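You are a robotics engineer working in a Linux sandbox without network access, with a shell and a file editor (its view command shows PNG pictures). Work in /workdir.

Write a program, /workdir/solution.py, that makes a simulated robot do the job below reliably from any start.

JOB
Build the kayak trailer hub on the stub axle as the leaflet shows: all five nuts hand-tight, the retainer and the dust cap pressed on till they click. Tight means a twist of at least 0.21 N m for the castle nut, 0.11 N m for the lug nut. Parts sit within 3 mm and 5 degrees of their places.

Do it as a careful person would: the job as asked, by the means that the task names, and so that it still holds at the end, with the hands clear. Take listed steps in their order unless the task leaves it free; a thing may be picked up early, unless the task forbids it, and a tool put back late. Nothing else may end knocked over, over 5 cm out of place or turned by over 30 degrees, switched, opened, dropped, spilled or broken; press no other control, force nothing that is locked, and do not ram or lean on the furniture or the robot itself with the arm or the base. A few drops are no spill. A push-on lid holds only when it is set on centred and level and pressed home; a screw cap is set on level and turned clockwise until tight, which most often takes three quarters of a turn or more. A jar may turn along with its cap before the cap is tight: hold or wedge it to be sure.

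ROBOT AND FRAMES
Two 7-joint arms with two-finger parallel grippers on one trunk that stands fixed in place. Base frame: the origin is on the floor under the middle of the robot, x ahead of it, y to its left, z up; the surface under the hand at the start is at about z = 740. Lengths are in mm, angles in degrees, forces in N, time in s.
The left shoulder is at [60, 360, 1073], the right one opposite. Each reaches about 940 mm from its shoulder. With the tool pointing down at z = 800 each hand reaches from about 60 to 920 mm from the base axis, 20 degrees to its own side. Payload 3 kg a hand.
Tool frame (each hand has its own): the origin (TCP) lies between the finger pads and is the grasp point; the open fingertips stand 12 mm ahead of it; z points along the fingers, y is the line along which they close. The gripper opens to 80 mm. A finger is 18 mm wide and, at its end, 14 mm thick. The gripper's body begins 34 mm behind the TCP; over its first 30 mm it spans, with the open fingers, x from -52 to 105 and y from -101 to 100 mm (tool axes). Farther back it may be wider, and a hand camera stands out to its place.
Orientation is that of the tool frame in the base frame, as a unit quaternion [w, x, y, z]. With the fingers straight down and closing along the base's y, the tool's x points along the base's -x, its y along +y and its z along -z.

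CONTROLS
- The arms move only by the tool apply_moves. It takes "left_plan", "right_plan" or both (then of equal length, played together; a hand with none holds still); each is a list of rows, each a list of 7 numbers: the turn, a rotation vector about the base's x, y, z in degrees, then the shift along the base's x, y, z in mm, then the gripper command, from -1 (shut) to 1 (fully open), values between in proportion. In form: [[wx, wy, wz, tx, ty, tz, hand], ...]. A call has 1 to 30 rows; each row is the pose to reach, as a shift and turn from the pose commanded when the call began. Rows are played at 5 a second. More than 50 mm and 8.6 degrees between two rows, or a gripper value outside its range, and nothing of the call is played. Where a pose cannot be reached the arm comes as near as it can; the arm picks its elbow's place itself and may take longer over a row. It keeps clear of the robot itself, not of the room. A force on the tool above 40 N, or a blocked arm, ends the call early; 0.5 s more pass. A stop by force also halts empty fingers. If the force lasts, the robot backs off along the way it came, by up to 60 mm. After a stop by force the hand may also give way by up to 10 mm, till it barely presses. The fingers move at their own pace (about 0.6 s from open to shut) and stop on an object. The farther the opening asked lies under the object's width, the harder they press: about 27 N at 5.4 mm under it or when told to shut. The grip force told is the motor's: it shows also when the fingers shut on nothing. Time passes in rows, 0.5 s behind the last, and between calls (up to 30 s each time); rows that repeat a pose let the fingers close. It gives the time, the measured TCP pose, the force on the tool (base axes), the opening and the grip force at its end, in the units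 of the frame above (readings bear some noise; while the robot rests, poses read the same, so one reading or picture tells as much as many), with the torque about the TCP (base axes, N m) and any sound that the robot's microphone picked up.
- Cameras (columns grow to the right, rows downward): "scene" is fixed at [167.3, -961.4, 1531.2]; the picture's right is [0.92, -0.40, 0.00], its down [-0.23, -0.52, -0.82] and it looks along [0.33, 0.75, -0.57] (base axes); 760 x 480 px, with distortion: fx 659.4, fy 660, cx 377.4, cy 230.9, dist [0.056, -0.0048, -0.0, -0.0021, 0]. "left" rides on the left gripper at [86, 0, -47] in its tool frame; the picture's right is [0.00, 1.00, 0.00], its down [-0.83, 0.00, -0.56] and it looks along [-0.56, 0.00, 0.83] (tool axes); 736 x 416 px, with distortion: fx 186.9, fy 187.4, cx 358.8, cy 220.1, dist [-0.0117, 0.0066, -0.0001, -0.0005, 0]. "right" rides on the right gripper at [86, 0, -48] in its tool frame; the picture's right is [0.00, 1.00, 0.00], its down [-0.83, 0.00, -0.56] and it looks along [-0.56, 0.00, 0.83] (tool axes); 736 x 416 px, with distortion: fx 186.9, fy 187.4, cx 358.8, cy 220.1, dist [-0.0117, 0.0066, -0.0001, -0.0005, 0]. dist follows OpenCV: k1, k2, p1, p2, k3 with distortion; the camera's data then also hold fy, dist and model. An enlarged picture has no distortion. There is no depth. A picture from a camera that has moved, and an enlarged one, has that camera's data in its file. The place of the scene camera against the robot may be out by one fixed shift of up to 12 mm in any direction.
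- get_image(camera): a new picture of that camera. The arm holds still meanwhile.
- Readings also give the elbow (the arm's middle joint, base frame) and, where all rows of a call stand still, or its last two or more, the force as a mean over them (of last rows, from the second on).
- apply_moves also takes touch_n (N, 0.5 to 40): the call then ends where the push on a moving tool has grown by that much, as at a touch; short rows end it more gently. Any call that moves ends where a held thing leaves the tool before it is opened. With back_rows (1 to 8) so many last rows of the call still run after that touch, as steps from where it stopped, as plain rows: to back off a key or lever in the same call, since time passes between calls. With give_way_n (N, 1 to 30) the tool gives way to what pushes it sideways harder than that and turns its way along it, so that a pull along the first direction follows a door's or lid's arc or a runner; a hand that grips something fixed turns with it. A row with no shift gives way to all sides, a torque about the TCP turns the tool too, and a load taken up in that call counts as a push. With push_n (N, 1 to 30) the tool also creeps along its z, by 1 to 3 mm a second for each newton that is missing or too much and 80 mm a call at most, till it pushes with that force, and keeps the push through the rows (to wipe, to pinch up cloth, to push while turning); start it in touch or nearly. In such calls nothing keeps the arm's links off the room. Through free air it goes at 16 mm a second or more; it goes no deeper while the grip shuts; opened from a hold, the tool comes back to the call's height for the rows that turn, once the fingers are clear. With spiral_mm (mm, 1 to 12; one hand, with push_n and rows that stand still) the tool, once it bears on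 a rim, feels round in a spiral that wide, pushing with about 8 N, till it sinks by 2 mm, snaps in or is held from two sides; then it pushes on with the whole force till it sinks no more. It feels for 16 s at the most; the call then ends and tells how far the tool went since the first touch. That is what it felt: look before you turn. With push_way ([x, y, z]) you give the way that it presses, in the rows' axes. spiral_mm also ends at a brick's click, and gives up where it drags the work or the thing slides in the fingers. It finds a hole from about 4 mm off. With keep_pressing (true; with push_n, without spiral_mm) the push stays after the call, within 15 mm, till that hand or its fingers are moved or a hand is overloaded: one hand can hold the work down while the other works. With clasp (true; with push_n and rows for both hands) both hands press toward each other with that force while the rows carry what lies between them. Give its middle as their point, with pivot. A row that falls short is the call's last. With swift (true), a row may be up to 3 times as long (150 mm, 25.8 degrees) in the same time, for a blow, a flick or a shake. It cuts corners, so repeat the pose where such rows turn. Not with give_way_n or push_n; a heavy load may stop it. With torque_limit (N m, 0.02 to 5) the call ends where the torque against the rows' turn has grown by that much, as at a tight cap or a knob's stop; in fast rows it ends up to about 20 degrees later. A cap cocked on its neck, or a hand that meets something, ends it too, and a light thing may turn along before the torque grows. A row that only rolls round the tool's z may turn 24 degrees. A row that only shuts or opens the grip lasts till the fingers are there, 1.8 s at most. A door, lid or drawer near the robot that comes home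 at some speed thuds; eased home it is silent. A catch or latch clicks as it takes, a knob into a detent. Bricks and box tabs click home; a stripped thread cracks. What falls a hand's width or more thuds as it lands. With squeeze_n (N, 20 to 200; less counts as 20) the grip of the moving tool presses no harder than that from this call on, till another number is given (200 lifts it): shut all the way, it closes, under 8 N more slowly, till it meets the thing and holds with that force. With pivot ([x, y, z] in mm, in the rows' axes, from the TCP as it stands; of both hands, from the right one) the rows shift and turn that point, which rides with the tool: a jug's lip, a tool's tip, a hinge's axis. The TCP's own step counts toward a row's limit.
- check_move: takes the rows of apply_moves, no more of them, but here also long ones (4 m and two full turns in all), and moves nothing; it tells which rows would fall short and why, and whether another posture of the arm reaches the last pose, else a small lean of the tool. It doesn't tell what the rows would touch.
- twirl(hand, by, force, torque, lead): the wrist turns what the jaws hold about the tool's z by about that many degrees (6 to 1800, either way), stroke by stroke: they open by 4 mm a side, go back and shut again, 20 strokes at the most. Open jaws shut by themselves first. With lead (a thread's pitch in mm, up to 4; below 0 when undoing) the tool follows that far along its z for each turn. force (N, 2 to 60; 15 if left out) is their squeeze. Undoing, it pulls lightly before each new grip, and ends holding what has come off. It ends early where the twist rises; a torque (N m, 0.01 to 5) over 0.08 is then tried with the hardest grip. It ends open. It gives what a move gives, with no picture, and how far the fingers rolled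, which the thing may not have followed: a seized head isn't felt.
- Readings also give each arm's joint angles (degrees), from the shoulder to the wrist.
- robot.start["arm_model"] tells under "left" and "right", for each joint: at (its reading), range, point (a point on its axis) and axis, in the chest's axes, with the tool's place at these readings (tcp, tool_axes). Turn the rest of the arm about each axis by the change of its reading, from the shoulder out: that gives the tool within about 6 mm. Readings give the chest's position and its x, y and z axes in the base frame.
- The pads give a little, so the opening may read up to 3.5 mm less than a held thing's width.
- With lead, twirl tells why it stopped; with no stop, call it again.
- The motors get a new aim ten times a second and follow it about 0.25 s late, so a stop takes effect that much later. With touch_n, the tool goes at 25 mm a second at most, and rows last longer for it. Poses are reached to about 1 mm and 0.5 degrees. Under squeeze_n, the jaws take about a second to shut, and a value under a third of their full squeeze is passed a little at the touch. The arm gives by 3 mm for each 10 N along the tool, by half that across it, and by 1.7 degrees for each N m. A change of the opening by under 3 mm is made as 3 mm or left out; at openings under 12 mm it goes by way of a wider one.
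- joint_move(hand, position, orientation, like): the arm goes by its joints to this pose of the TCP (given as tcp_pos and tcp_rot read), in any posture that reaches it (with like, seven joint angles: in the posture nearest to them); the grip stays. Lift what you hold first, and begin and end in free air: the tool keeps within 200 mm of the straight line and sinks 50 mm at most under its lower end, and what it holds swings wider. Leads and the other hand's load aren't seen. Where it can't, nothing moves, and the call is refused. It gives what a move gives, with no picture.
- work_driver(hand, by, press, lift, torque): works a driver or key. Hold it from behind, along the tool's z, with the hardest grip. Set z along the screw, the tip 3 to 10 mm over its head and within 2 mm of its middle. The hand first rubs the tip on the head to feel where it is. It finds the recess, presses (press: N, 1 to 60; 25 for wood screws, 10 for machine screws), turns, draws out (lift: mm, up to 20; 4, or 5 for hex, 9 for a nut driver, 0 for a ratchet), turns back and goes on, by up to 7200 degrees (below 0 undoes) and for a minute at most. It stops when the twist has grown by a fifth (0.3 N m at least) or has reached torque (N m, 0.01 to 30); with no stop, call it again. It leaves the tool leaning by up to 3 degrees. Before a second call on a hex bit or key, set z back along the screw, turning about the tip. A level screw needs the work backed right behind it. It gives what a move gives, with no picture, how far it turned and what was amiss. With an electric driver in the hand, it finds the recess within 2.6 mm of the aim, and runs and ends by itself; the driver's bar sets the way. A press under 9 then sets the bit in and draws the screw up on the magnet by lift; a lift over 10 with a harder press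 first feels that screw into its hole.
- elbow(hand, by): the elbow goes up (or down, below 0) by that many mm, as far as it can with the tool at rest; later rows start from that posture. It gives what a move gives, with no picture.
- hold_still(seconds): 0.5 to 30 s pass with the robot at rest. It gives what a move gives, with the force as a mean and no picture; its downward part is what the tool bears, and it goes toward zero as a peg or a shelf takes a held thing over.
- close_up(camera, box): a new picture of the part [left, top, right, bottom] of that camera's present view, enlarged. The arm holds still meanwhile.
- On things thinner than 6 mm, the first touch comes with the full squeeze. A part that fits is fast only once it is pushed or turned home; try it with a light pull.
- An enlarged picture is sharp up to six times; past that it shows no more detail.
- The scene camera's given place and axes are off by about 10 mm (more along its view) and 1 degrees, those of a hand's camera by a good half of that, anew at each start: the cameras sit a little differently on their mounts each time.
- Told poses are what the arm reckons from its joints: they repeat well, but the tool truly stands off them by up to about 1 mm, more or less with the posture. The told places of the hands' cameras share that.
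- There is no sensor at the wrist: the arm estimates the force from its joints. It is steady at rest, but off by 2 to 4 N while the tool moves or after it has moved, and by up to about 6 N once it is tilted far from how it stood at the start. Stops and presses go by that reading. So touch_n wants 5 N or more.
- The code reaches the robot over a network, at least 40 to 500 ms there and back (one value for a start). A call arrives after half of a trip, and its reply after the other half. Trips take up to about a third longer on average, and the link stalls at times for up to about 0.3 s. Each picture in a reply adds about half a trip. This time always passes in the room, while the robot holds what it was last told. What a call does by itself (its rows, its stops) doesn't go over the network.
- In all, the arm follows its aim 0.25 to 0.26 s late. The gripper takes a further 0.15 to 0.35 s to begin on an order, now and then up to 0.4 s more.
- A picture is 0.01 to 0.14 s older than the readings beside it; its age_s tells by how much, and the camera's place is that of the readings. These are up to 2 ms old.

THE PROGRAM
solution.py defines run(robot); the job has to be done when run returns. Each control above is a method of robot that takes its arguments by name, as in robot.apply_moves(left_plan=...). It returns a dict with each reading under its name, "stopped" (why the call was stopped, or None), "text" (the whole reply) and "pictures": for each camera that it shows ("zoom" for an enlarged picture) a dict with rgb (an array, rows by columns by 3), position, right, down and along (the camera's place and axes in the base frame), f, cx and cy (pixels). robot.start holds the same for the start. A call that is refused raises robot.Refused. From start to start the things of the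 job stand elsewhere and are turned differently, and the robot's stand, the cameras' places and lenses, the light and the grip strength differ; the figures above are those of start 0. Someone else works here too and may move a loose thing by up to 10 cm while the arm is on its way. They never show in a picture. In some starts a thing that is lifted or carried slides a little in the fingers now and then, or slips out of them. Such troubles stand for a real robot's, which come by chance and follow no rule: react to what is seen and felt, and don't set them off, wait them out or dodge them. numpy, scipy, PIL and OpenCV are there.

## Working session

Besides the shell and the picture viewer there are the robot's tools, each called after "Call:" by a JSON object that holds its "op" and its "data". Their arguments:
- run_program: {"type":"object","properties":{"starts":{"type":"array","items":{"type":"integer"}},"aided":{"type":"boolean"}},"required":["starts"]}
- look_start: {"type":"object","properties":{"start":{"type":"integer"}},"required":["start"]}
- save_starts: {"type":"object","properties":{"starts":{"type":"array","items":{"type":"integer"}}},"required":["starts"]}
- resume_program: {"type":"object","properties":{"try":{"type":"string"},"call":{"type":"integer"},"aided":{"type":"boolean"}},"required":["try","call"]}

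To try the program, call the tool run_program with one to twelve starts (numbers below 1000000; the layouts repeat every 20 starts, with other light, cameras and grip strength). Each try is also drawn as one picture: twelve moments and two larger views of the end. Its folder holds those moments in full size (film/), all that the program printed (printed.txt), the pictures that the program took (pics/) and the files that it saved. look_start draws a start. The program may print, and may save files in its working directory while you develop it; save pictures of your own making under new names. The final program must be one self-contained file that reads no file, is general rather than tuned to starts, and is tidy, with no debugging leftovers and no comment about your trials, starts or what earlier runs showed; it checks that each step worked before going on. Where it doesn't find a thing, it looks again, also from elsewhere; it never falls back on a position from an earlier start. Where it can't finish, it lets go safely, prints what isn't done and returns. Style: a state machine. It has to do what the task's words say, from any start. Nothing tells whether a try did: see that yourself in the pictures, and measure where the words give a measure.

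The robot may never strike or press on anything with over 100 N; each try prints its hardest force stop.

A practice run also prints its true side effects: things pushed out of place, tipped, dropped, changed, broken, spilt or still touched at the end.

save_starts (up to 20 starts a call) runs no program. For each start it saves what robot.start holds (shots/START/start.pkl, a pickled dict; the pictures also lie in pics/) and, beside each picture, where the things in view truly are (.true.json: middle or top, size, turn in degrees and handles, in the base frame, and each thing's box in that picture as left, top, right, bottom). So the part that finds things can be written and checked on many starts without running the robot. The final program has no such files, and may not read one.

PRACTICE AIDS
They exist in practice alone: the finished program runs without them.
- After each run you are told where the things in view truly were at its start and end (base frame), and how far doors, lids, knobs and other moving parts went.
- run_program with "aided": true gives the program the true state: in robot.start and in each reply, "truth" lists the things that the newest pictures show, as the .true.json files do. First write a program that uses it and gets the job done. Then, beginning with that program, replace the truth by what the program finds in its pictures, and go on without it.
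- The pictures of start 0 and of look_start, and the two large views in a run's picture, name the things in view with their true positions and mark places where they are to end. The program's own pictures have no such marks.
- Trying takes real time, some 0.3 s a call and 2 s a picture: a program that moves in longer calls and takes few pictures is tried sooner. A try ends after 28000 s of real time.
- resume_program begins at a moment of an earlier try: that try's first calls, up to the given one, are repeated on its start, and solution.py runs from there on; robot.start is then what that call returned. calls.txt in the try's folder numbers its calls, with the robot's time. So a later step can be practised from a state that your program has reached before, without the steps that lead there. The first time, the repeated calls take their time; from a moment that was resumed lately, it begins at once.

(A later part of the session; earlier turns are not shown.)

Call:
{"op": "run_program", "data": {"starts": [66,67,68,69,70,71,72,73,74,75,76,77], "aided": false}}

```text
start 66: the program ran to its end; ended at 1856 s after 1092 calls; force stops 0; side effects: none; picture: runs/049_start66/film.png
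truly, at the start (base frame, mm): grease seal middle [470.0, -5.0, 744.0], turned 46.0 degrees; taper bearing middle [627.0, 169.0, 748.0], turned -109.0 degrees; taper bearing middle [564.0, -235.0, 747.0], turned -63.0 degrees; alloy wheel hub middle [592.0, 363.0, 786.0], turned -11.0 degrees; spindle washer middle [702.0, -181.0, 760.0], turned -65.0 degrees; castle nut middle [502.0, -133.0, 749.0], turned -100.0 degrees; blue nut retainer middle [682.0, -55.0, 746.0], turned -118.0 degrees; lug nut middle [760.0, -24.0, 749.0], turned -169.0 degrees; lug nut middle [497.0, 94.0, 749.0], turned 111.0 degrees; lug nut middle [526.0, -326.0, 749.0], turned 121.0 degrees; lug nut middle [500.0, -204.0, 749.0], turned -64.0 degrees; dust cap middle [702.0, -400.0, 756.0], turned 145.0 degrees; washer stand middle [702.0, -181.0, 752.0], turned -65.0 degrees
truly, at the end (base frame, mm): grease seal middle [600.0, -50.0, 776.0], turned 3.0 degrees; taper bearing middle [600.0, -50.0, 787.0], turned -95.0 degrees; taper bearing middle [600.0, -50.0, 843.0], turned -75.0 degrees; alloy wheel hub middle [600.0, -50.0, 817.0], turned 0.0 degrees; spindle washer middle [600.0, -51.0, 852.0], turned -64.0 degrees; castle nut middle [600.0, -50.0, 863.0], turned -167.0 degrees; blue nut retainer middle [600.0, -50.0, 868.0], turned 65.0 degrees; lug nut middle [564.0, -14.0, 857.0], turned -16.0 degrees; lug nut middle [636.0, -85.0, 857.0], turned -134.0 degrees; lug nut middle [564.0, -86.0, 857.0], turned -104.0 degrees; lug nut middle [635.0, -14.0, 857.0], turned -165.0 degrees; dust cap middle [600.0, -50.0, 870.0], turned 145.0 degrees
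The hub is built.

start 67: the program ran to its end; ended at 2836 s after 1699 calls; force stops 0; side effects: none; picture: runs/049_start67/film.png
truly, at the start (base frame, mm): grease seal middle [715.0, -79.0, 744.0], turned -150.0 degrees; taper bearing middle [535.0, 407.0, 748.0], turned -180.0 degrees; taper bearing middle [551.0, -99.0, 747.0], turned -101.0 degrees; alloy wheel hub middle [695.0, 168.0, 786.0], turned -70.0 degrees; spindle washer middle [578.0, -211.0, 760.0], turned -103.0 degrees; castle nut middle [754.0, 36.0, 749.0], turned -17.0 degrees; blue nut retainer middle [782.0, -232.0, 746.0], turned 172.0 degrees; lug nut middle [420.0, 60.0, 749.0], turned -175.0 degrees; lug nut middle [544.0, 295.0, 749.0], turned 70.0 degrees; lug nut middle [542.0, -365.0, 749.0], turned -14.0 degrees; lug nut middle [431.0, -200.0, 749.0], turned 32.0 degrees; dust cap middle [461.0, -46.0, 756.0], turned 44.0 degrees; washer stand middle [578.0, -211.0, 752.0], turned -103.0 degrees
truly, at the end (base frame, mm): grease seal middle [600.0, 0.0, 776.0], turned 129.0 degrees; taper bearing middle [600.0, 0.0, 787.0], turned 178.0 degrees; taper bearing middle [600.0, 0.0, 843.0], turned -163.0 degrees; alloy wheel hub middle [600.0, 0.0, 817.0], turned -92.0 degrees; spindle washer middle [600.0, 0.0, 852.0], turned -131.0 degrees; castle nut middle [600.0, 0.0, 863.0], turned 8.0 degrees; blue nut retainer middle [600.0, 0.0, 868.0], turned 154.0 degrees; lug nut middle [565.0, 37.0, 857.0], turned 103.0 degrees; lug nut middle [634.0, -37.0, 857.0], turned 104.0 degrees; lug nut middle [637.0, 35.0, 857.0], turned -107.0 degrees; lug nut middle [562.0, -34.0, 857.0], turned -179.0 degrees; dust cap middle [600.0, 0.0, 868.0], turned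 -3.0 degrees; washer stand middle [578.0, -211.0, 752.0], turned -103.0 degrees
Setback: the fingers did not close on the grease seal
Setback: the right arm did not get there: stopped in row 3 (right hand): the held thing left the tool; the commanded pose is now the measured one
Setback: the left arm did not get there: stopped in row 13 (left hand): the held thing left the tool; the commanded pose is now the measured one
Setback: the left arm did not get there: stopped in row 10 (left hand): the held thing left the tool; the commanded pose is now the measured one
The hub is built.

start 68: the program ran to its end; ended at 2294 s after 1315 calls; force stops 0; side effects: none; picture: runs/049_start68/film.png
truly, at the start (base frame, mm): grease seal middle [602.0, 144.0, 744.0], turned -166.0 degrees; taper bearing middle [379.0, 58.0, 748.0], turned -69.0 degrees; taper bearing middle [473.0, -345.0, 747.0], turned -73.0 degrees; alloy wheel hub middle [587.0, -4.0, 786.0], turned 108.0 degrees; spindle washer middle [601.0, -376.0, 760.0], turned -128.0 degrees; castle nut middle [600.0, -259.0, 749.0], turned -166.0 degrees; blue nut retainer middle [607.0, -153.0, 746.0], turned 165.0 degrees; lug nut middle [393.0, -224.0, 749.0], turned -79.0 degrees; lug nut middle [418.0, 205.0, 749.0], turned -68.0 degrees; lug nut middle [515.0, -118.0, 749.0], turned 156.0 degrees; lug nut middle [392.0, -368.0, 749.0], turned -135.0 degrees; dust cap middle [345.0, -116.0, 756.0], turned -129.0 degrees; washer stand middle [601.0, -376.0, 752.0], turned -128.0 degrees; leaflet middle [833.0, -285.0, 873.0], turned -95.0 degrees
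truly, at the end (base frame, mm): grease seal middle [500.0, -200.0, 776.0], turned 166.0 degrees; taper bearing middle [500.0, -200.0, 787.0], turned -135.0 degrees; taper bearing middle [500.0, -200.0, 843.0], turned -120.0 degrees; alloy wheel hub middle [500.0, -200.0, 817.0], turned 88.0 degrees; spindle washer middle [500.0, -200.0, 852.0], turned -129.0 degrees; castle nut middle [500.0, -200.0, 863.0], turned 11.0 degrees; blue nut retainer middle [500.0, -200.0, 868.0], turned 2.0 degrees; lug nut middle [466.0, -163.0, 857.0], turned 104.0 degrees; lug nut middle [464.0, -235.0, 857.0], turned 74.0 degrees; lug nut middle [535.0, -237.0, 857.0], turned -137.0 degrees; lug nut middle [537.0, -165.0, 857.0], turned -107.0 degrees; dust cap middle [500.0, -200.0, 868.0], turned -160.0 degrees; washer stand middle [601.0, -376.0, 752.0], turned -128.0 degrees; leaflet middle [833.0, -285.0, 873.0], turned -95.0 degrees; work gloves middle [866.0, 298.0, 753.0], turned -82.0 degrees
The hub is built.

start 69: the program ran to its end; ended at 2131 s after 1410 calls; force stops 0; side effects: none; picture: runs/049_start69/film.png
truly, at the start (base frame, mm): grease seal middle [696.0, -72.0, 744.0], turned 23.0 degrees; taper bearing middle [510.0, 429.0, 748.0], turned 28.0 degrees; taper bearing middle [536.0, -65.0, 747.0], turned -90.0 degrees; alloy wheel hub middle [722.0, 248.0, 786.0], turned -66.0 degrees; spindle washer middle [779.0, -9.0, 760.0], turned -78.0 degrees; castle nut middle [796.0, -125.0, 749.0], turned 103.0 degrees; blue nut retainer middle [672.0, -264.0, 746.0], turned 11.0 degrees; lug nut middle [602.0, 423.0, 749.0], turned 128.0 degrees; lug nut middle [511.0, 152.0, 749.0], turned -11.0 degrees; lug nut middle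 [555.0, -259.0, 749.0], turned -70.0 degrees; lug nut middle [627.0, -170.0, 749.0], turned -59.0 degrees; dust cap middle [546.0, -154.0, 756.0], turned 103.0 degrees; washer stand middle [779.0, -9.0, 752.0], turned -78.0 degrees; leaflet middle [933.0, 126.0, 873.0], turned -91.0 degrees
truly, at the end (base frame, mm): grease seal middle [650.0, 50.0, 776.0], turned -38.0 degrees; taper bearing middle [650.0, 50.0, 787.0], turned 10.0 degrees; taper bearing middle [650.0, 50.0, 843.0], turned -130.0 degrees; alloy wheel hub middle [651.0, 50.0, 817.0], turned -97.0 degrees; spindle washer middle [650.0, 51.0, 852.0], turned -115.0 degrees; castle nut middle [650.0, 50.0, 863.0], turned 61.0 degrees; blue nut retainer middle [650.0, 50.0, 868.0], turned -9.0 degrees; lug nut middle [682.0, 10.0, 857.0], turned 83.0 degrees; lug nut middle [691.0, 81.0, 857.0], turned 67.0 degrees; lug nut middle [610.0, 19.0, 857.0], turned -112.0 degrees; lug nut middle [620.0, 90.0, 857.0], turned -22.0 degrees; dust cap middle [650.0, 50.0, 870.0], turned 65.0 degrees
The hub is built.

start 70: the program ran to its end; ended at 2064 s after 1393 calls; force stops 0; side effects: none; picture: runs/049_start70/film.png
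truly, at the start (base frame, mm): grease seal middle [551.0, 459.0, 744.0], turned 84.0 degrees; taper bearing middle [577.0, 230.0, 748.0], turned -95.0 degrees; taper bearing middle [428.0, 50.0, 747.0], turned -70.0 degrees; alloy wheel hub middle [693.0, 313.0, 786.0], turned 170.0 degrees; spindle washer middle [587.0, -45.0, 760.0], turned -118.0 degrees; castle nut middle [478.0, -21.0, 749.0], turned 42.0 degrees; blue nut retainer middle [454.0, -232.0, 746.0], turned 142.0 degrees; lug nut middle [553.0, 382.0, 749.0], turned 175.0 degrees; lug nut middle [746.0, 492.0, 749.0], turned -9.0 degrees; lug nut middle [485.0, 155.0, 749.0], turned 123.0 degrees; lug nut middle [654.0, -155.0, 749.0], turned 161.0 degrees; dust cap middle [735.0, 181.0, 756.0], turned 50.0 degrees; washer stand middle [587.0, -45.0, 752.0], turned -118.0 degrees
truly, at the end (base frame, mm): grease seal middle [600.0, 100.0, 776.0], turned 69.0 degrees; taper bearing middle [600.0, 100.0, 787.0], turned -143.0 degrees; taper bearing middle [600.0, 100.0, 843.0], turned -56.0 degrees; alloy wheel hub middle [600.0, 100.0, 817.0], turned 164.0 degrees; spindle washer middle [601.0, 100.0, 852.0], turned -90.0 degrees; castle nut middle [600.0, 100.0, 863.0], turned 87.0 degrees; blue nut retainer middle [600.0, 100.0, 868.0], turned -156.0 degrees; lug nut middle [576.0, 145.0, 857.0], turned 89.0 degrees; lug nut middle [625.0, 56.0, 857.0], turned 88.0 degrees; lug nut middle [645.0, 125.0, 857.0], turned -122.0 degrees; lug nut middle [556.0, 76.0, 857.0], turned 179.0 degrees; dust cap middle [600.0, 100.0, 868.0], turned 49.0 degrees
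The hub is built.

start 71: the program ran to its end; ended at 2370 s after 1248 calls; force stops 0; side effects: none; picture: runs/049_start71/film.png
truly, at the start (base frame, mm): grease seal middle [481.0, 32.0, 744.0], turned -149.0 degrees; taper bearing middle [446.0, 120.0, 748.0], turned -96.0 degrees; taper bearing middle [531.0, -190.0, 747.0], turned -89.0 degrees; alloy wheel hub middle [577.0, 262.0, 786.0], turned 78.0 degrees; spindle washer middle [662.0, -203.0, 760.0], turned -108.0 degrees; castle nut middle [562.0, -114.0, 749.0], turned -124.0 degrees; blue nut retainer middle [736.0, -89.0, 746.0], turned 84.0 degrees; lug nut middle [705.0, 17.0, 749.0], turned -23.0 degrees; lug nut middle [498.0, -48.0, 749.0], turned -160.0 degrees; lug nut middle [436.0, -324.0, 749.0], turned 168.0 degrees; lug nut middle [445.0, -118.0, 749.0], turned -173.0 degrees; dust cap middle [457.0, -213.0, 756.0], turned 71.0 degrees; washer stand middle [662.0, -203.0, 752.0], turned -108.0 degrees
truly, at the end (base frame, mm): grease seal middle [600.0, 0.0, 776.0], turned -103.0 degrees; taper bearing middle [601.0, 0.0, 787.0], turned -68.0 degrees; taper bearing middle [600.0, 0.0, 843.0], turned -102.0 degrees; alloy wheel hub middle [600.0, 1.0, 817.0], turned 89.0 degrees; spindle washer middle [600.0, 1.0, 852.0], turned -123.0 degrees; castle nut middle [600.0, 0.0, 863.0], turned -168.0 degrees; blue nut retainer middle [600.0, 0.0, 868.0], turned -50.0 degrees; lug nut middle [565.0, 37.0, 857.0], turned 103.0 degrees; lug nut middle [635.0, -36.0, 857.0], turned 103.0 degrees; lug nut middle [564.0, -35.0, 857.0], turned -106.0 degrees; lug nut middle [637.0, 36.0, 857.0], turned -165.0 degrees; dust cap middle [600.0, 1.0, 868.0],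 turned 56.0 degrees; washer stand middle [662.0, -203.0, 752.0], turned -108.0 degrees
Setback: the right arm did not get there: stopped in row 6 (right hand): the held thing left the tool; the commanded pose is now the measured one
Setback: the right arm did not get there: stopped in row 7 (right hand): the held thing left the tool; the commanded pose is now the measured one
Setback: the right arm did not get there: stopped in row 16 (right hand): the held thing left the tool; the commanded pose is now the measured one
The hub is built.

start 72: the program ran to its end; ended at 2078 s after 1338 calls; force stops 0; side effects: none; picture: runs/049_start72/film.png
truly, at the start (base frame, mm): grease seal middle [477.0, 234.0, 744.0], turned -69.0 degrees; taper bearing middle [453.0, 140.0, 748.0], turned 164.0 degrees; taper bearing middle [504.0, -186.0, 747.0], turned -71.0 degrees; alloy wheel hub middle [687.0, -5.0, 786.0], turned -100.0 degrees; spindle washer middle [642.0, -186.0, 760.0], turned -63.0 degrees; castle nut middle [476.0, -5.0, 749.0], turned 175.0 degrees; blue nut retainer middle [764.0, -205.0, 746.0], turned -19.0 degrees; lug nut middle [542.0, 151.0, 749.0], turned 11.0 degrees; lug nut middle [729.0, 157.0, 749.0], turned -162.0 degrees; lug nut middle [515.0, -251.0, 749.0], turned -81.0 degrees; lug nut middle [521.0, -390.0, 749.0], turned -150.0 degrees; dust cap middle [414.0, -186.0, 756.0], turned -90.0 degrees; washer stand middle [642.0, -186.0, 752.0], turned -63.0 degrees
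truly, at the end (base frame, mm): grease seal middle [600.0, 0.0, 776.0], turned -46.0 degrees; taper bearing middle [600.0, 0.0, 787.0], turned 158.0 degrees; taper bearing middle [600.0, 0.0, 843.0], turned -127.0 degrees; alloy wheel hub middle [600.0, 0.0, 817.0], turned 89.0 degrees; spindle washer middle [600.0, 1.0, 852.0], turned -77.0 degrees; castle nut middle [600.0, 0.0, 863.0], turned 128.0 degrees; blue nut retainer middle [600.0, 0.0, 868.0], turned -32.0 degrees; lug nut middle [635.0, -36.0, 857.0], turned 164.0 degrees; lug nut middle [564.0, 37.0, 857.0], turned 105.0 degrees; lug nut middle [636.0, 36.0, 857.0], turned -107.0 degrees; lug nut middle [563.0, -35.0, 857.0], turned 74.0 degrees; dust cap middle [600.0, 0.0, 868.0], turned -31.0 degrees
Setback: the left arm did not get there: stopped in row 15 (left hand): the held thing left the tool; the commanded pose is now the measured one
Setback: the right arm did not get there: stopped in row 5 (right hand): the held thing left the tool; the commanded pose is now the measured one
Setback: the left arm did not get there: stopped in row 10 (left hand): the held thing left the tool; the commanded pose is now the measured one
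The hub is built.

start 73: the program ran to its end; ended at 1982 s after 1232 calls; force stops 0; side effects: none; picture: runs/049_start73/film.png
truly, at the start (base frame, mm): grease seal middle [462.0, 166.0, 744.0], turned 149.0 degrees; taper bearing middle [451.0, 308.0, 748.0], turned -3.0 degrees; taper bearing middle [503.0, -77.0, 747.0], turned -119.0 degrees; alloy wheel hub middle [649.0, 258.0, 786.0], turned -26.0 degrees; spindle washer middle [717.0, -48.0, 760.0], turned -65.0 degrees; castle nut middle [464.0, -5.0, 749.0], turned -109.0 degrees; blue nut retainer middle [705.0, 106.0, 746.0], turned -168.0 degrees; lug nut middle [494.0, 455.0, 749.0], turned -101.0 degrees; lug nut middle [498.0, 404.0, 749.0], turned -175.0 degrees; lug nut middle [709.0, -158.0, 749.0], turned -150.0 degrees; lug nut middle [554.0, -207.0, 749.0], turned -101.0 degrees; dust cap middle [643.0, -201.0, 756.0], turned -10.0 degrees
truly, at the end (base frame, mm): grease seal middle [600.0, 100.0, 776.0], turned 177.0 degrees; taper bearing middle [600.0, 100.0, 787.0], turned 10.0 degrees; taper bearing middle [600.0, 100.0, 843.0], turned -151.0 degrees; alloy wheel hub middle [600.0, 100.0, 817.0], turned -2.0 degrees; spindle washer middle [599.0, 100.0, 852.0], turned -98.0 degrees; castle nut middle [600.0, 100.0, 863.0], turned 173.0 degrees; blue nut retainer middle [600.0, 100.0, 868.0], turned -138.0 degrees; lug nut middle [566.0, 137.0, 857.0], turned 103.0 degrees; lug nut middle [635.0, 62.0, 857.0], turned 103.0 degrees; lug nut middle [563.0, 65.0, 857.0], turned -167.0 degrees; lug nut middle [638.0, 134.0, 857.0], turned -107.0 degrees; dust cap middle [600.0, 100.0, 868.0], turned -27.0 degrees
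Setback: the right arm did not get there: stopped in row 19 (right hand): the held thing left the tool; the commanded pose is now the measured one
Setback: the right arm did not get there: stopped in row 3 (right hand): the held thing left the tool; the commanded pose is now the measured one
The hub is built.

start 74: the program ran to its end; ended at 1835 s after 1169 calls; force stops 0; side effects: none; picture: runs/049_start74/film.png
truly, at the start (base frame, mm): grease seal middle [454.0, 334.0, 744.0], turned -127.0 degrees; taper bearing middle [512.0, 190.0, 748.0], turned -125.0 degrees; taper bearing middle [485.0, -182.0, 747.0], turned -74.0 degrees; alloy wheel hub middle [702.0, 201.0, 786.0], turned -3.0 degrees; spindle washer middle [723.0, -83.0, 760.0], turned -93.0 degrees; castle nut middle [531.0, 94.0, 749.0], turned -94.0 degrees; blue nut retainer middle [655.0, -214.0, 746.0], turned -66.0 degrees; lug nut middle [735.0, 93.0, 749.0], turned 7.0 degrees; lug nut middle [788.0, 310.0, 749.0], turned 21.0 degrees; lug nut middle [709.0, -159.0, 749.0], turned -3.0 degrees; lug nut middle [573.0, -172.0, 749.0], turned 41.0 degrees; dust cap middle [444.0, -92.0, 756.0], turned 131.0 degrees
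truly, at the end (base frame, mm): grease seal middle [600.0, -1.0, 776.0], turned -127.0 degrees; taper bearing middle [600.0, 0.0, 787.0], turned -104.0 degrees; taper bearing middle [600.0, 0.0, 843.0], turned -106.0 degrees; alloy wheel hub middle [600.0, 0.0, 817.0], turned -2.0 degrees; spindle washer middle [600.0, 0.0, 852.0], turned 174.0 degrees; castle nut middle [600.0, 0.0, 863.0], turned -52.0 degrees; blue nut retainer middle [600.0, 0.0, 868.0], turned -80.0 degrees; lug nut middle [634.0, -38.0, 857.0], turned 103.0 degrees; lug nut middle [566.0, 37.0, 857.0], turned 102.0 degrees; lug nut middle [563.0, -35.0, 857.0], turned -107.0 degrees; lug nut middle [637.0, 34.0, 857.0], turned -107.0 degrees; dust cap middle [600.0, -1.0, 868.0], turned 96.0 degrees
Setback: the right arm did not get there: stopped in row 20 (right hand): the held thing left the tool; the commanded pose is now the measured one
Setback: the left arm did not get there: stopped in row 3 (left hand): the held thing left the tool; the commanded pose is now the measured one
The hub is built.

start 75: the program ran to its end; ended at 1993 s after 1182 calls; force stops 0; side effects: none; picture: runs/049_start75/film.png
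truly, at the start (base frame, mm): grease seal middle [458.0, 172.0, 744.0], turned -85.0 degrees; taper bearing middle [441.0, 91.0, 748.0], turned 57.0 degrees; taper bearing middle [386.0, -29.0, 747.0], turned -101.0 degrees; alloy wheel hub middle [655.0, 60.0, 786.0], turned -107.0 degrees; spindle washer middle [537.0, -123.0, 760.0], turned -77.0 degrees; castle nut middle [471.0, -317.0, 749.0], turned 168.0 degrees; blue nut retainer middle [390.0, -397.0, 746.0], turned -102.0 degrees; lug nut middle [490.0, 376.0, 749.0], turned -160.0 degrees; lug nut middle [618.0, 332.0, 749.0], turned -94.0 degrees; lug nut middle [373.0, -216.0, 749.0], turned 169.0 degrees; lug nut middle [664.0, -147.0, 749.0], turned -136.0 degrees; dust cap middle [714.0, -242.0, 756.0], turned 9.0 degrees
truly, at the end (base frame, mm): grease seal middle [550.0, 0.0, 776.0], turned -49.0 degrees; taper bearing middle [550.0, 0.0, 787.0], turned 86.0 degrees; taper bearing middle [550.0, 0.0, 843.0], turned -148.0 degrees; alloy wheel hub middle [550.0, 0.0, 817.0], turned -95.0 degrees; spindle washer middle [550.0, -1.0, 852.0], turned -156.0 degrees; castle nut middle [550.0, 0.0, 863.0], turned 112.0 degrees; blue nut retainer middle [550.0, 0.0, 868.0], turned -105.0 degrees; lug nut middle [518.0, 39.0, 857.0], turned -80.0 degrees; lug nut middle [583.0, -39.0, 857.0], turned 100.0 degrees; lug nut middle [589.0, 33.0, 857.0], turned -111.0 degrees; lug nut middle [511.0, -32.0, 857.0], turned -171.0 degrees; dust cap middle [550.0, 0.0, 868.0], turned -17.0 degrees
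Setback: the left arm did not get there: stopped in row 6 (left hand): the held thing left the tool; the commanded pose is now the measured one
Setback: the left arm did not get there: stopped in row 16 (left hand): the held thing left the tool; the commanded pose is now the measured one
Setback: the right arm did not get there: stopped in row 3 (right hand): the held thing left the tool; the commanded pose is now the measured one
Setback: the right arm did not get there: stopped in row 3 (right hand): the held thing left the tool; the commanded pose is now the measured one
The hub is built.

start 76: the program ran to its end; ended at 1772 s after 1106 calls; force stops 0; side effects: none; picture: runs/049_start76/film.png
truly, at the start (base frame, mm): grease seal middle [604.0, 104.0, 744.0], turned 111.0 degrees; taper bearing middle [524.0, 225.0, 748.0], turned -96.0 degrees; taper bearing middle [490.0, -69.0, 747.0], turned -92.0 degrees; alloy wheel hub middle [692.0, 302.0, 786.0], turned -26.0 degrees; spindle washer middle [678.0, -160.0, 760.0], turned -100.0 degrees; castle nut middle [714.0, 71.0, 749.0], turned 82.0 degrees; blue nut retainer middle [438.0, -367.0, 746.0], turned -97.0 degrees; lug nut middle [722.0, 143.0, 749.0], turned -149.0 degrees; lug nut middle [420.0, 242.0, 749.0], turned -125.0 degrees; lug nut middle [678.0, -86.0, 749.0], turned 100.0 degrees; lug nut middle [556.0, -203.0, 749.0], turned -3.0 degrees; dust cap middle [484.0, -261.0, 756.0], turned 9.0 degrees; washer stand middle [678.0, -160.0, 752.0], turned -100.0 degrees
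truly, at the end (base frame, mm): grease seal middle [600.0, 0.0, 776.0], turned 170.0 degrees; taper bearing middle [600.0, 0.0, 787.0], turned -85.0 degrees; taper bearing middle [600.0, 0.0, 843.0], turned -122.0 degrees; alloy wheel hub middle [600.0, 0.0, 817.0], turned 0.0 degrees; spindle washer middle [600.0, -1.0, 852.0], turned -101.0 degrees; castle nut middle [600.0, 0.0, 863.0], turned -171.0 degrees; blue nut retainer middle [600.0, 0.0, 868.0], turned -95.0 degrees; lug nut middle [636.0, -36.0, 857.0], turned 105.0 degrees; lug nut middle [565.0, 35.0, 857.0], turned 105.0 degrees; lug nut middle [636.0, 36.0, 857.0], turned -105.0 degrees; lug nut middle [565.0, -36.0, 857.0], turned -164.0 degrees; dust cap middle [600.0, 0.0, 868.0], turned -7.0 degrees
The hub is built.

start 77: the program ran to its end; ended at 1703 s after 1059 calls; force stops 0; side effects: none; picture: runs/049_start77/film.png
truly, at the start (base frame, mm): grease seal middle [628.0, -147.0, 744.0], turned 34.0 degrees; taper bearing middle [480.0, 196.0, 748.0], turned -85.0 degrees; taper bearing middle [522.0, -111.0, 747.0], turned -83.0 degrees; alloy wheel hub middle [639.0, 142.0, 786.0], turned 59.0 degrees; spindle washer middle [719.0, -145.0, 760.0], turned -74.0 degrees; castle nut middle [529.0, -232.0, 749.0], turned -74.0 degrees; blue nut retainer middle [800.0, 25.0, 746.0], turned 84.0 degrees; lug nut middle [560.0, 341.0, 749.0], turned -40.0 degrees; lug nut middle [613.0, 367.0, 749.0], turned 74.0 degrees; lug nut middle [433.0, 8.0, 749.0], turned 159.0 degrees; lug nut middle [423.0, -262.0, 749.0], turned 155.0 degrees; dust cap middle [573.0, -317.0, 756.0], turned 142.0 degrees; washer stand middle [719.0, -145.0, 752.0], turned -74.0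 degrees
truly, at the end (base frame, mm): grease seal middle [600.0, 0.0, 776.0], turned 19.0 degrees; taper bearing middle [600.0, 0.0, 787.0], turned -88.0 degrees; taper bearing middle [600.0, 0.0, 843.0], turned -120.0 degrees; alloy wheel hub middle [600.0, 0.0, 817.0], turned 80.0 degrees; spindle washer middle [600.0, 0.0, 852.0], turned -118.0 degrees; castle nut middle [600.0, 0.0, 863.0], turned -136.0 degrees; blue nut retainer middle [600.0, 0.0, 868.0], turned 122.0 degrees; lug nut middle [570.0, 42.0, 857.0], turned 95.0 degrees; lug nut middle [629.0, -41.0, 857.0], turned 155.0 degrees; lug nut middle [558.0, -29.0, 857.0], turned -175.0 degrees; lug nut middle [641.0, 29.0, 857.0], turned 125.0 degrees; dust cap middle [600.0, 0.0, 868.0], turned 133.0 degrees
The hub is built.
```

```bash
cd /workdir && cp solution.py /tmp/solution_049.py && cp -r src /tmp/src_049 && ls runs/049_start66 runs/049_start66/film | head -40 && sed -n '1,3p;400,404p' runs/049_start66/calls.txt | cut -c1-260; grep -c -i "torque\|twist" runs/049_start66/calls.txt; grep -i "heard\|click\|snap" runs/049_start66/calls.txt | head | cut -c1-220
```

```text
runs/049_start66:
calls.txt
film
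film.png
pics
printed.txt
solution.py

runs/049_start66/film:
00_0s.png
01_47s.png
02_109s.png
03_176s.png
04_276s.png
05_422s.png
06_647s.png
07_797s.png
08_985s.png
09_1217s.png
10_1578s.png
11_1856s.png
1 1.1 s hold_still
2 1.2 s get_image
3 2.5 s hold_still
400 588.3 s apply_moves
401 589.6 s apply_moves
402 590.7 s apply_moves
403 591.8 s apply_moves
404 593.2 s apply_moves
0
```

View /workdir/runs/049_start66/film.png

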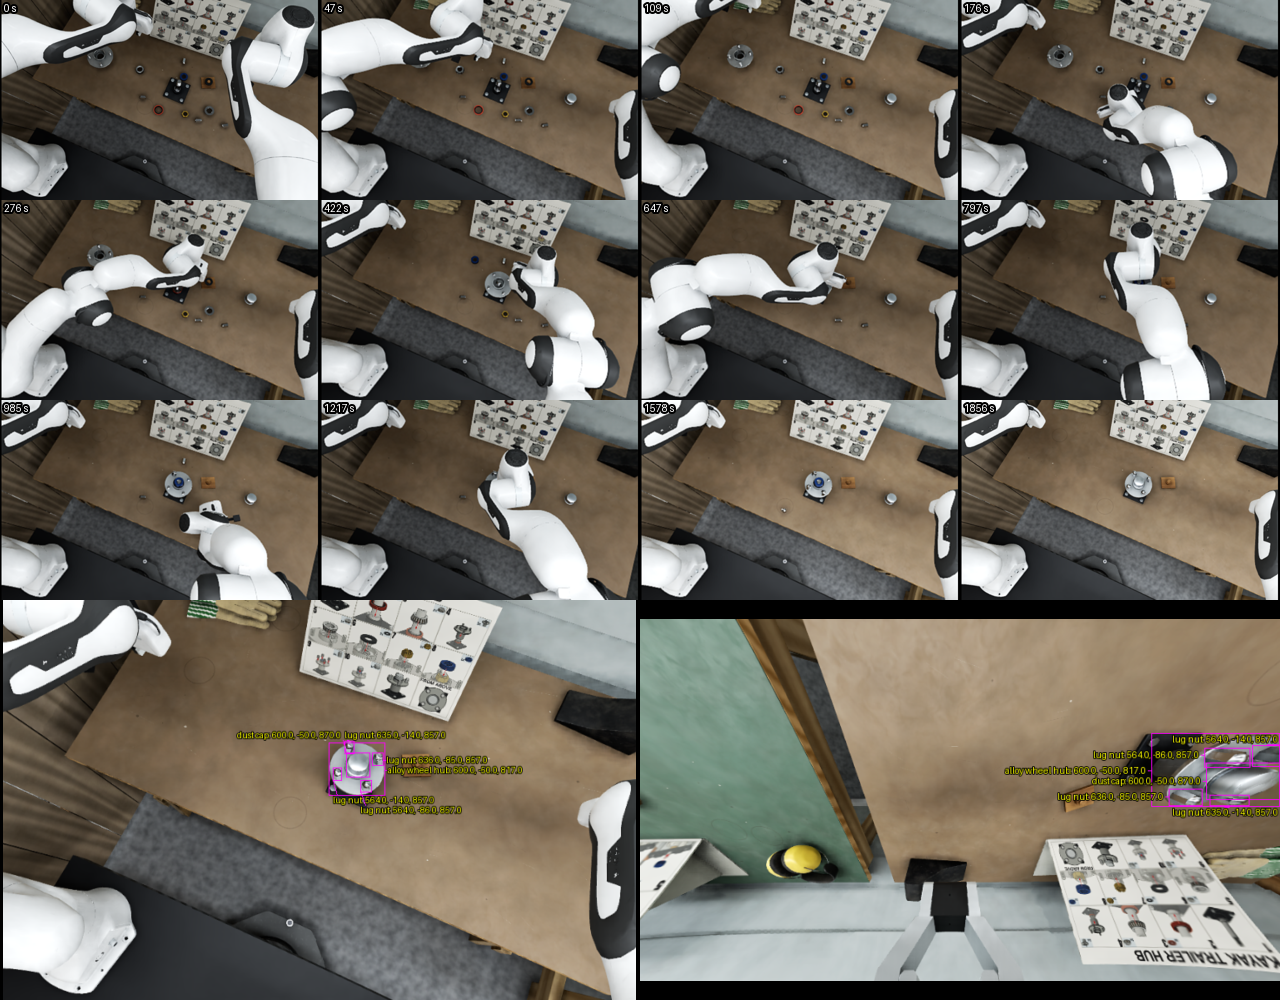

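```bash
cd /workdir && cmp solution.py /tmp/solution_049.py && echo same && wc -l solution.py && python3 -m py_compile solution.py && echo compiles && grep -nE "open\(|truth|pickle|imwrite|np\.save|np\.load|start [0-9]+|trial|debug|TODO" solution.py | head -20; sed -n 1,40p solution.py; ls runs | tail -14
```

```text
same
1820 solution.py
compiles
"""Builds the kayak trailer hub on its stub axle, in the order of the leaflet.

Lengths are in mm, angles in degrees, forces in N and twists in N m. A tool pose is
[x, y, z, yaw, lean, roll]: all angles zero is fingers down with the camera towards the robot,
and a positive lean raises the camera.
"""
from contextlib import suppress
from dataclasses import dataclass, field, replace
from enum import Enum, auto

import cv2
import numpy as np
from scipy import ndimage
from scipy.spatial.transform import Rotation

TABLE = 740.0
UP = np.array([0.0, 0.0, 1.0])
FINGERS_DOWN = np.diag([-1.0, 1.0, -1.0])
FULL_GAP = 80.0
FINGERTIP = 12.0


class Setback(Exception):
    """A step did not work out; the state machine decides how to go on."""


class OutOfReach(Setback):
    """The arm fell short of a pose."""


# ---------------------------------------------------------------- geometry

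def turn(axes, angles):
    return Rotation.from_euler(axes, angles, degrees=True).as_matrix()


def heading(angle):
    return np.array([np.cos(np.radians(angle)), np.sin(np.radians(angle)), 0.0])


048_start64
048_start65
049_start66
049_start67
049_start68
049_start69
049_start70
049_start71
049_start72
049_start73
049_start74
049_start75
049_start76
049_start77
```

```bash
cd /workdir && for d in runs/049_*; do echo "== $d"; cat $d/printed.txt | head -12; done
```

```text
== runs/049_start66
The hub is built.
== runs/049_start67
Setback: the fingers did not close on the grease seal
Setback: the right arm did not get there: stopped in row 3 (right hand): the held thing left the tool; the commanded pose is now the measured one
Setback: the left arm did not get there: stopped in row 13 (left hand): the held thing left the tool; the commanded pose is now the measured one
Setback: the left arm did not get there: stopped in row 10 (left hand): the held thing left the tool; the commanded pose is now the measured one
The hub is built.
== runs/049_start68
The hub is built.
== runs/049_start69
The hub is built.
== runs/049_start70
The hub is built.
== runs/049_start71
Setback: the right arm did not get there: stopped in row 6 (right hand): the held thing left the tool; the commanded pose is now the measured one
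Setback: the right arm did not get there: stopped in row 7 (right hand): the held thing left the tool; the commanded pose is now the measured one
Setback: the right arm did not get there: stopped in row 16 (right hand): the held thing left the tool; the commanded pose is now the measured one
The hub is built.
== runs/049_start72
Setback: the left arm did not get there: stopped in row 15 (left hand): the held thing left the tool; the commanded pose is now the measured one
Setback: the right arm did not get there: stopped in row 5 (right hand): the held thing left the tool; the commanded pose is now the measured one
Setback: the left arm did not get there: stopped in row 10 (left hand): the held thing left the tool; the commanded pose is now the measured one
The hub is built.
== runs/049_start73
Setback: the right arm did not get there: stopped in row 19 (right hand): the held thing left the tool; the commanded pose is now the measured one
Setback: the right arm did not get there: stopped in row 3 (right hand): the held thing left the tool; the commanded pose is now the measured one
The hub is built.
== runs/049_start74
Setback: the right arm did not get there: stopped in row 20 (right hand): the held thing left the tool; the commanded pose is now the measured one
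Setback: the left arm did not get there: stopped in row 3 (left hand): the held thing left the tool; the commanded pose is now the measured one
The hub is built.
== runs/049_start75
Setback: the left arm did not get there: stopped in row 6 (left hand): the held thing left the tool; the commanded pose is now the measured one
Setback: the left arm did not get there: stopped in row 16 (left hand): the held thing left the tool; the commanded pose is now the measured one
Setback: the right arm did not get there: stopped in row 3 (right hand): the held thing left the tool; the commanded pose is now the measured one
Setback: the right arm did not get there: stopped in row 3 (right hand): the held thing left the tool; the commanded pose is now the measured one
The hub is built.
== runs/049_start76
The hub is built.
== runs/049_start77
The hub is built.
```

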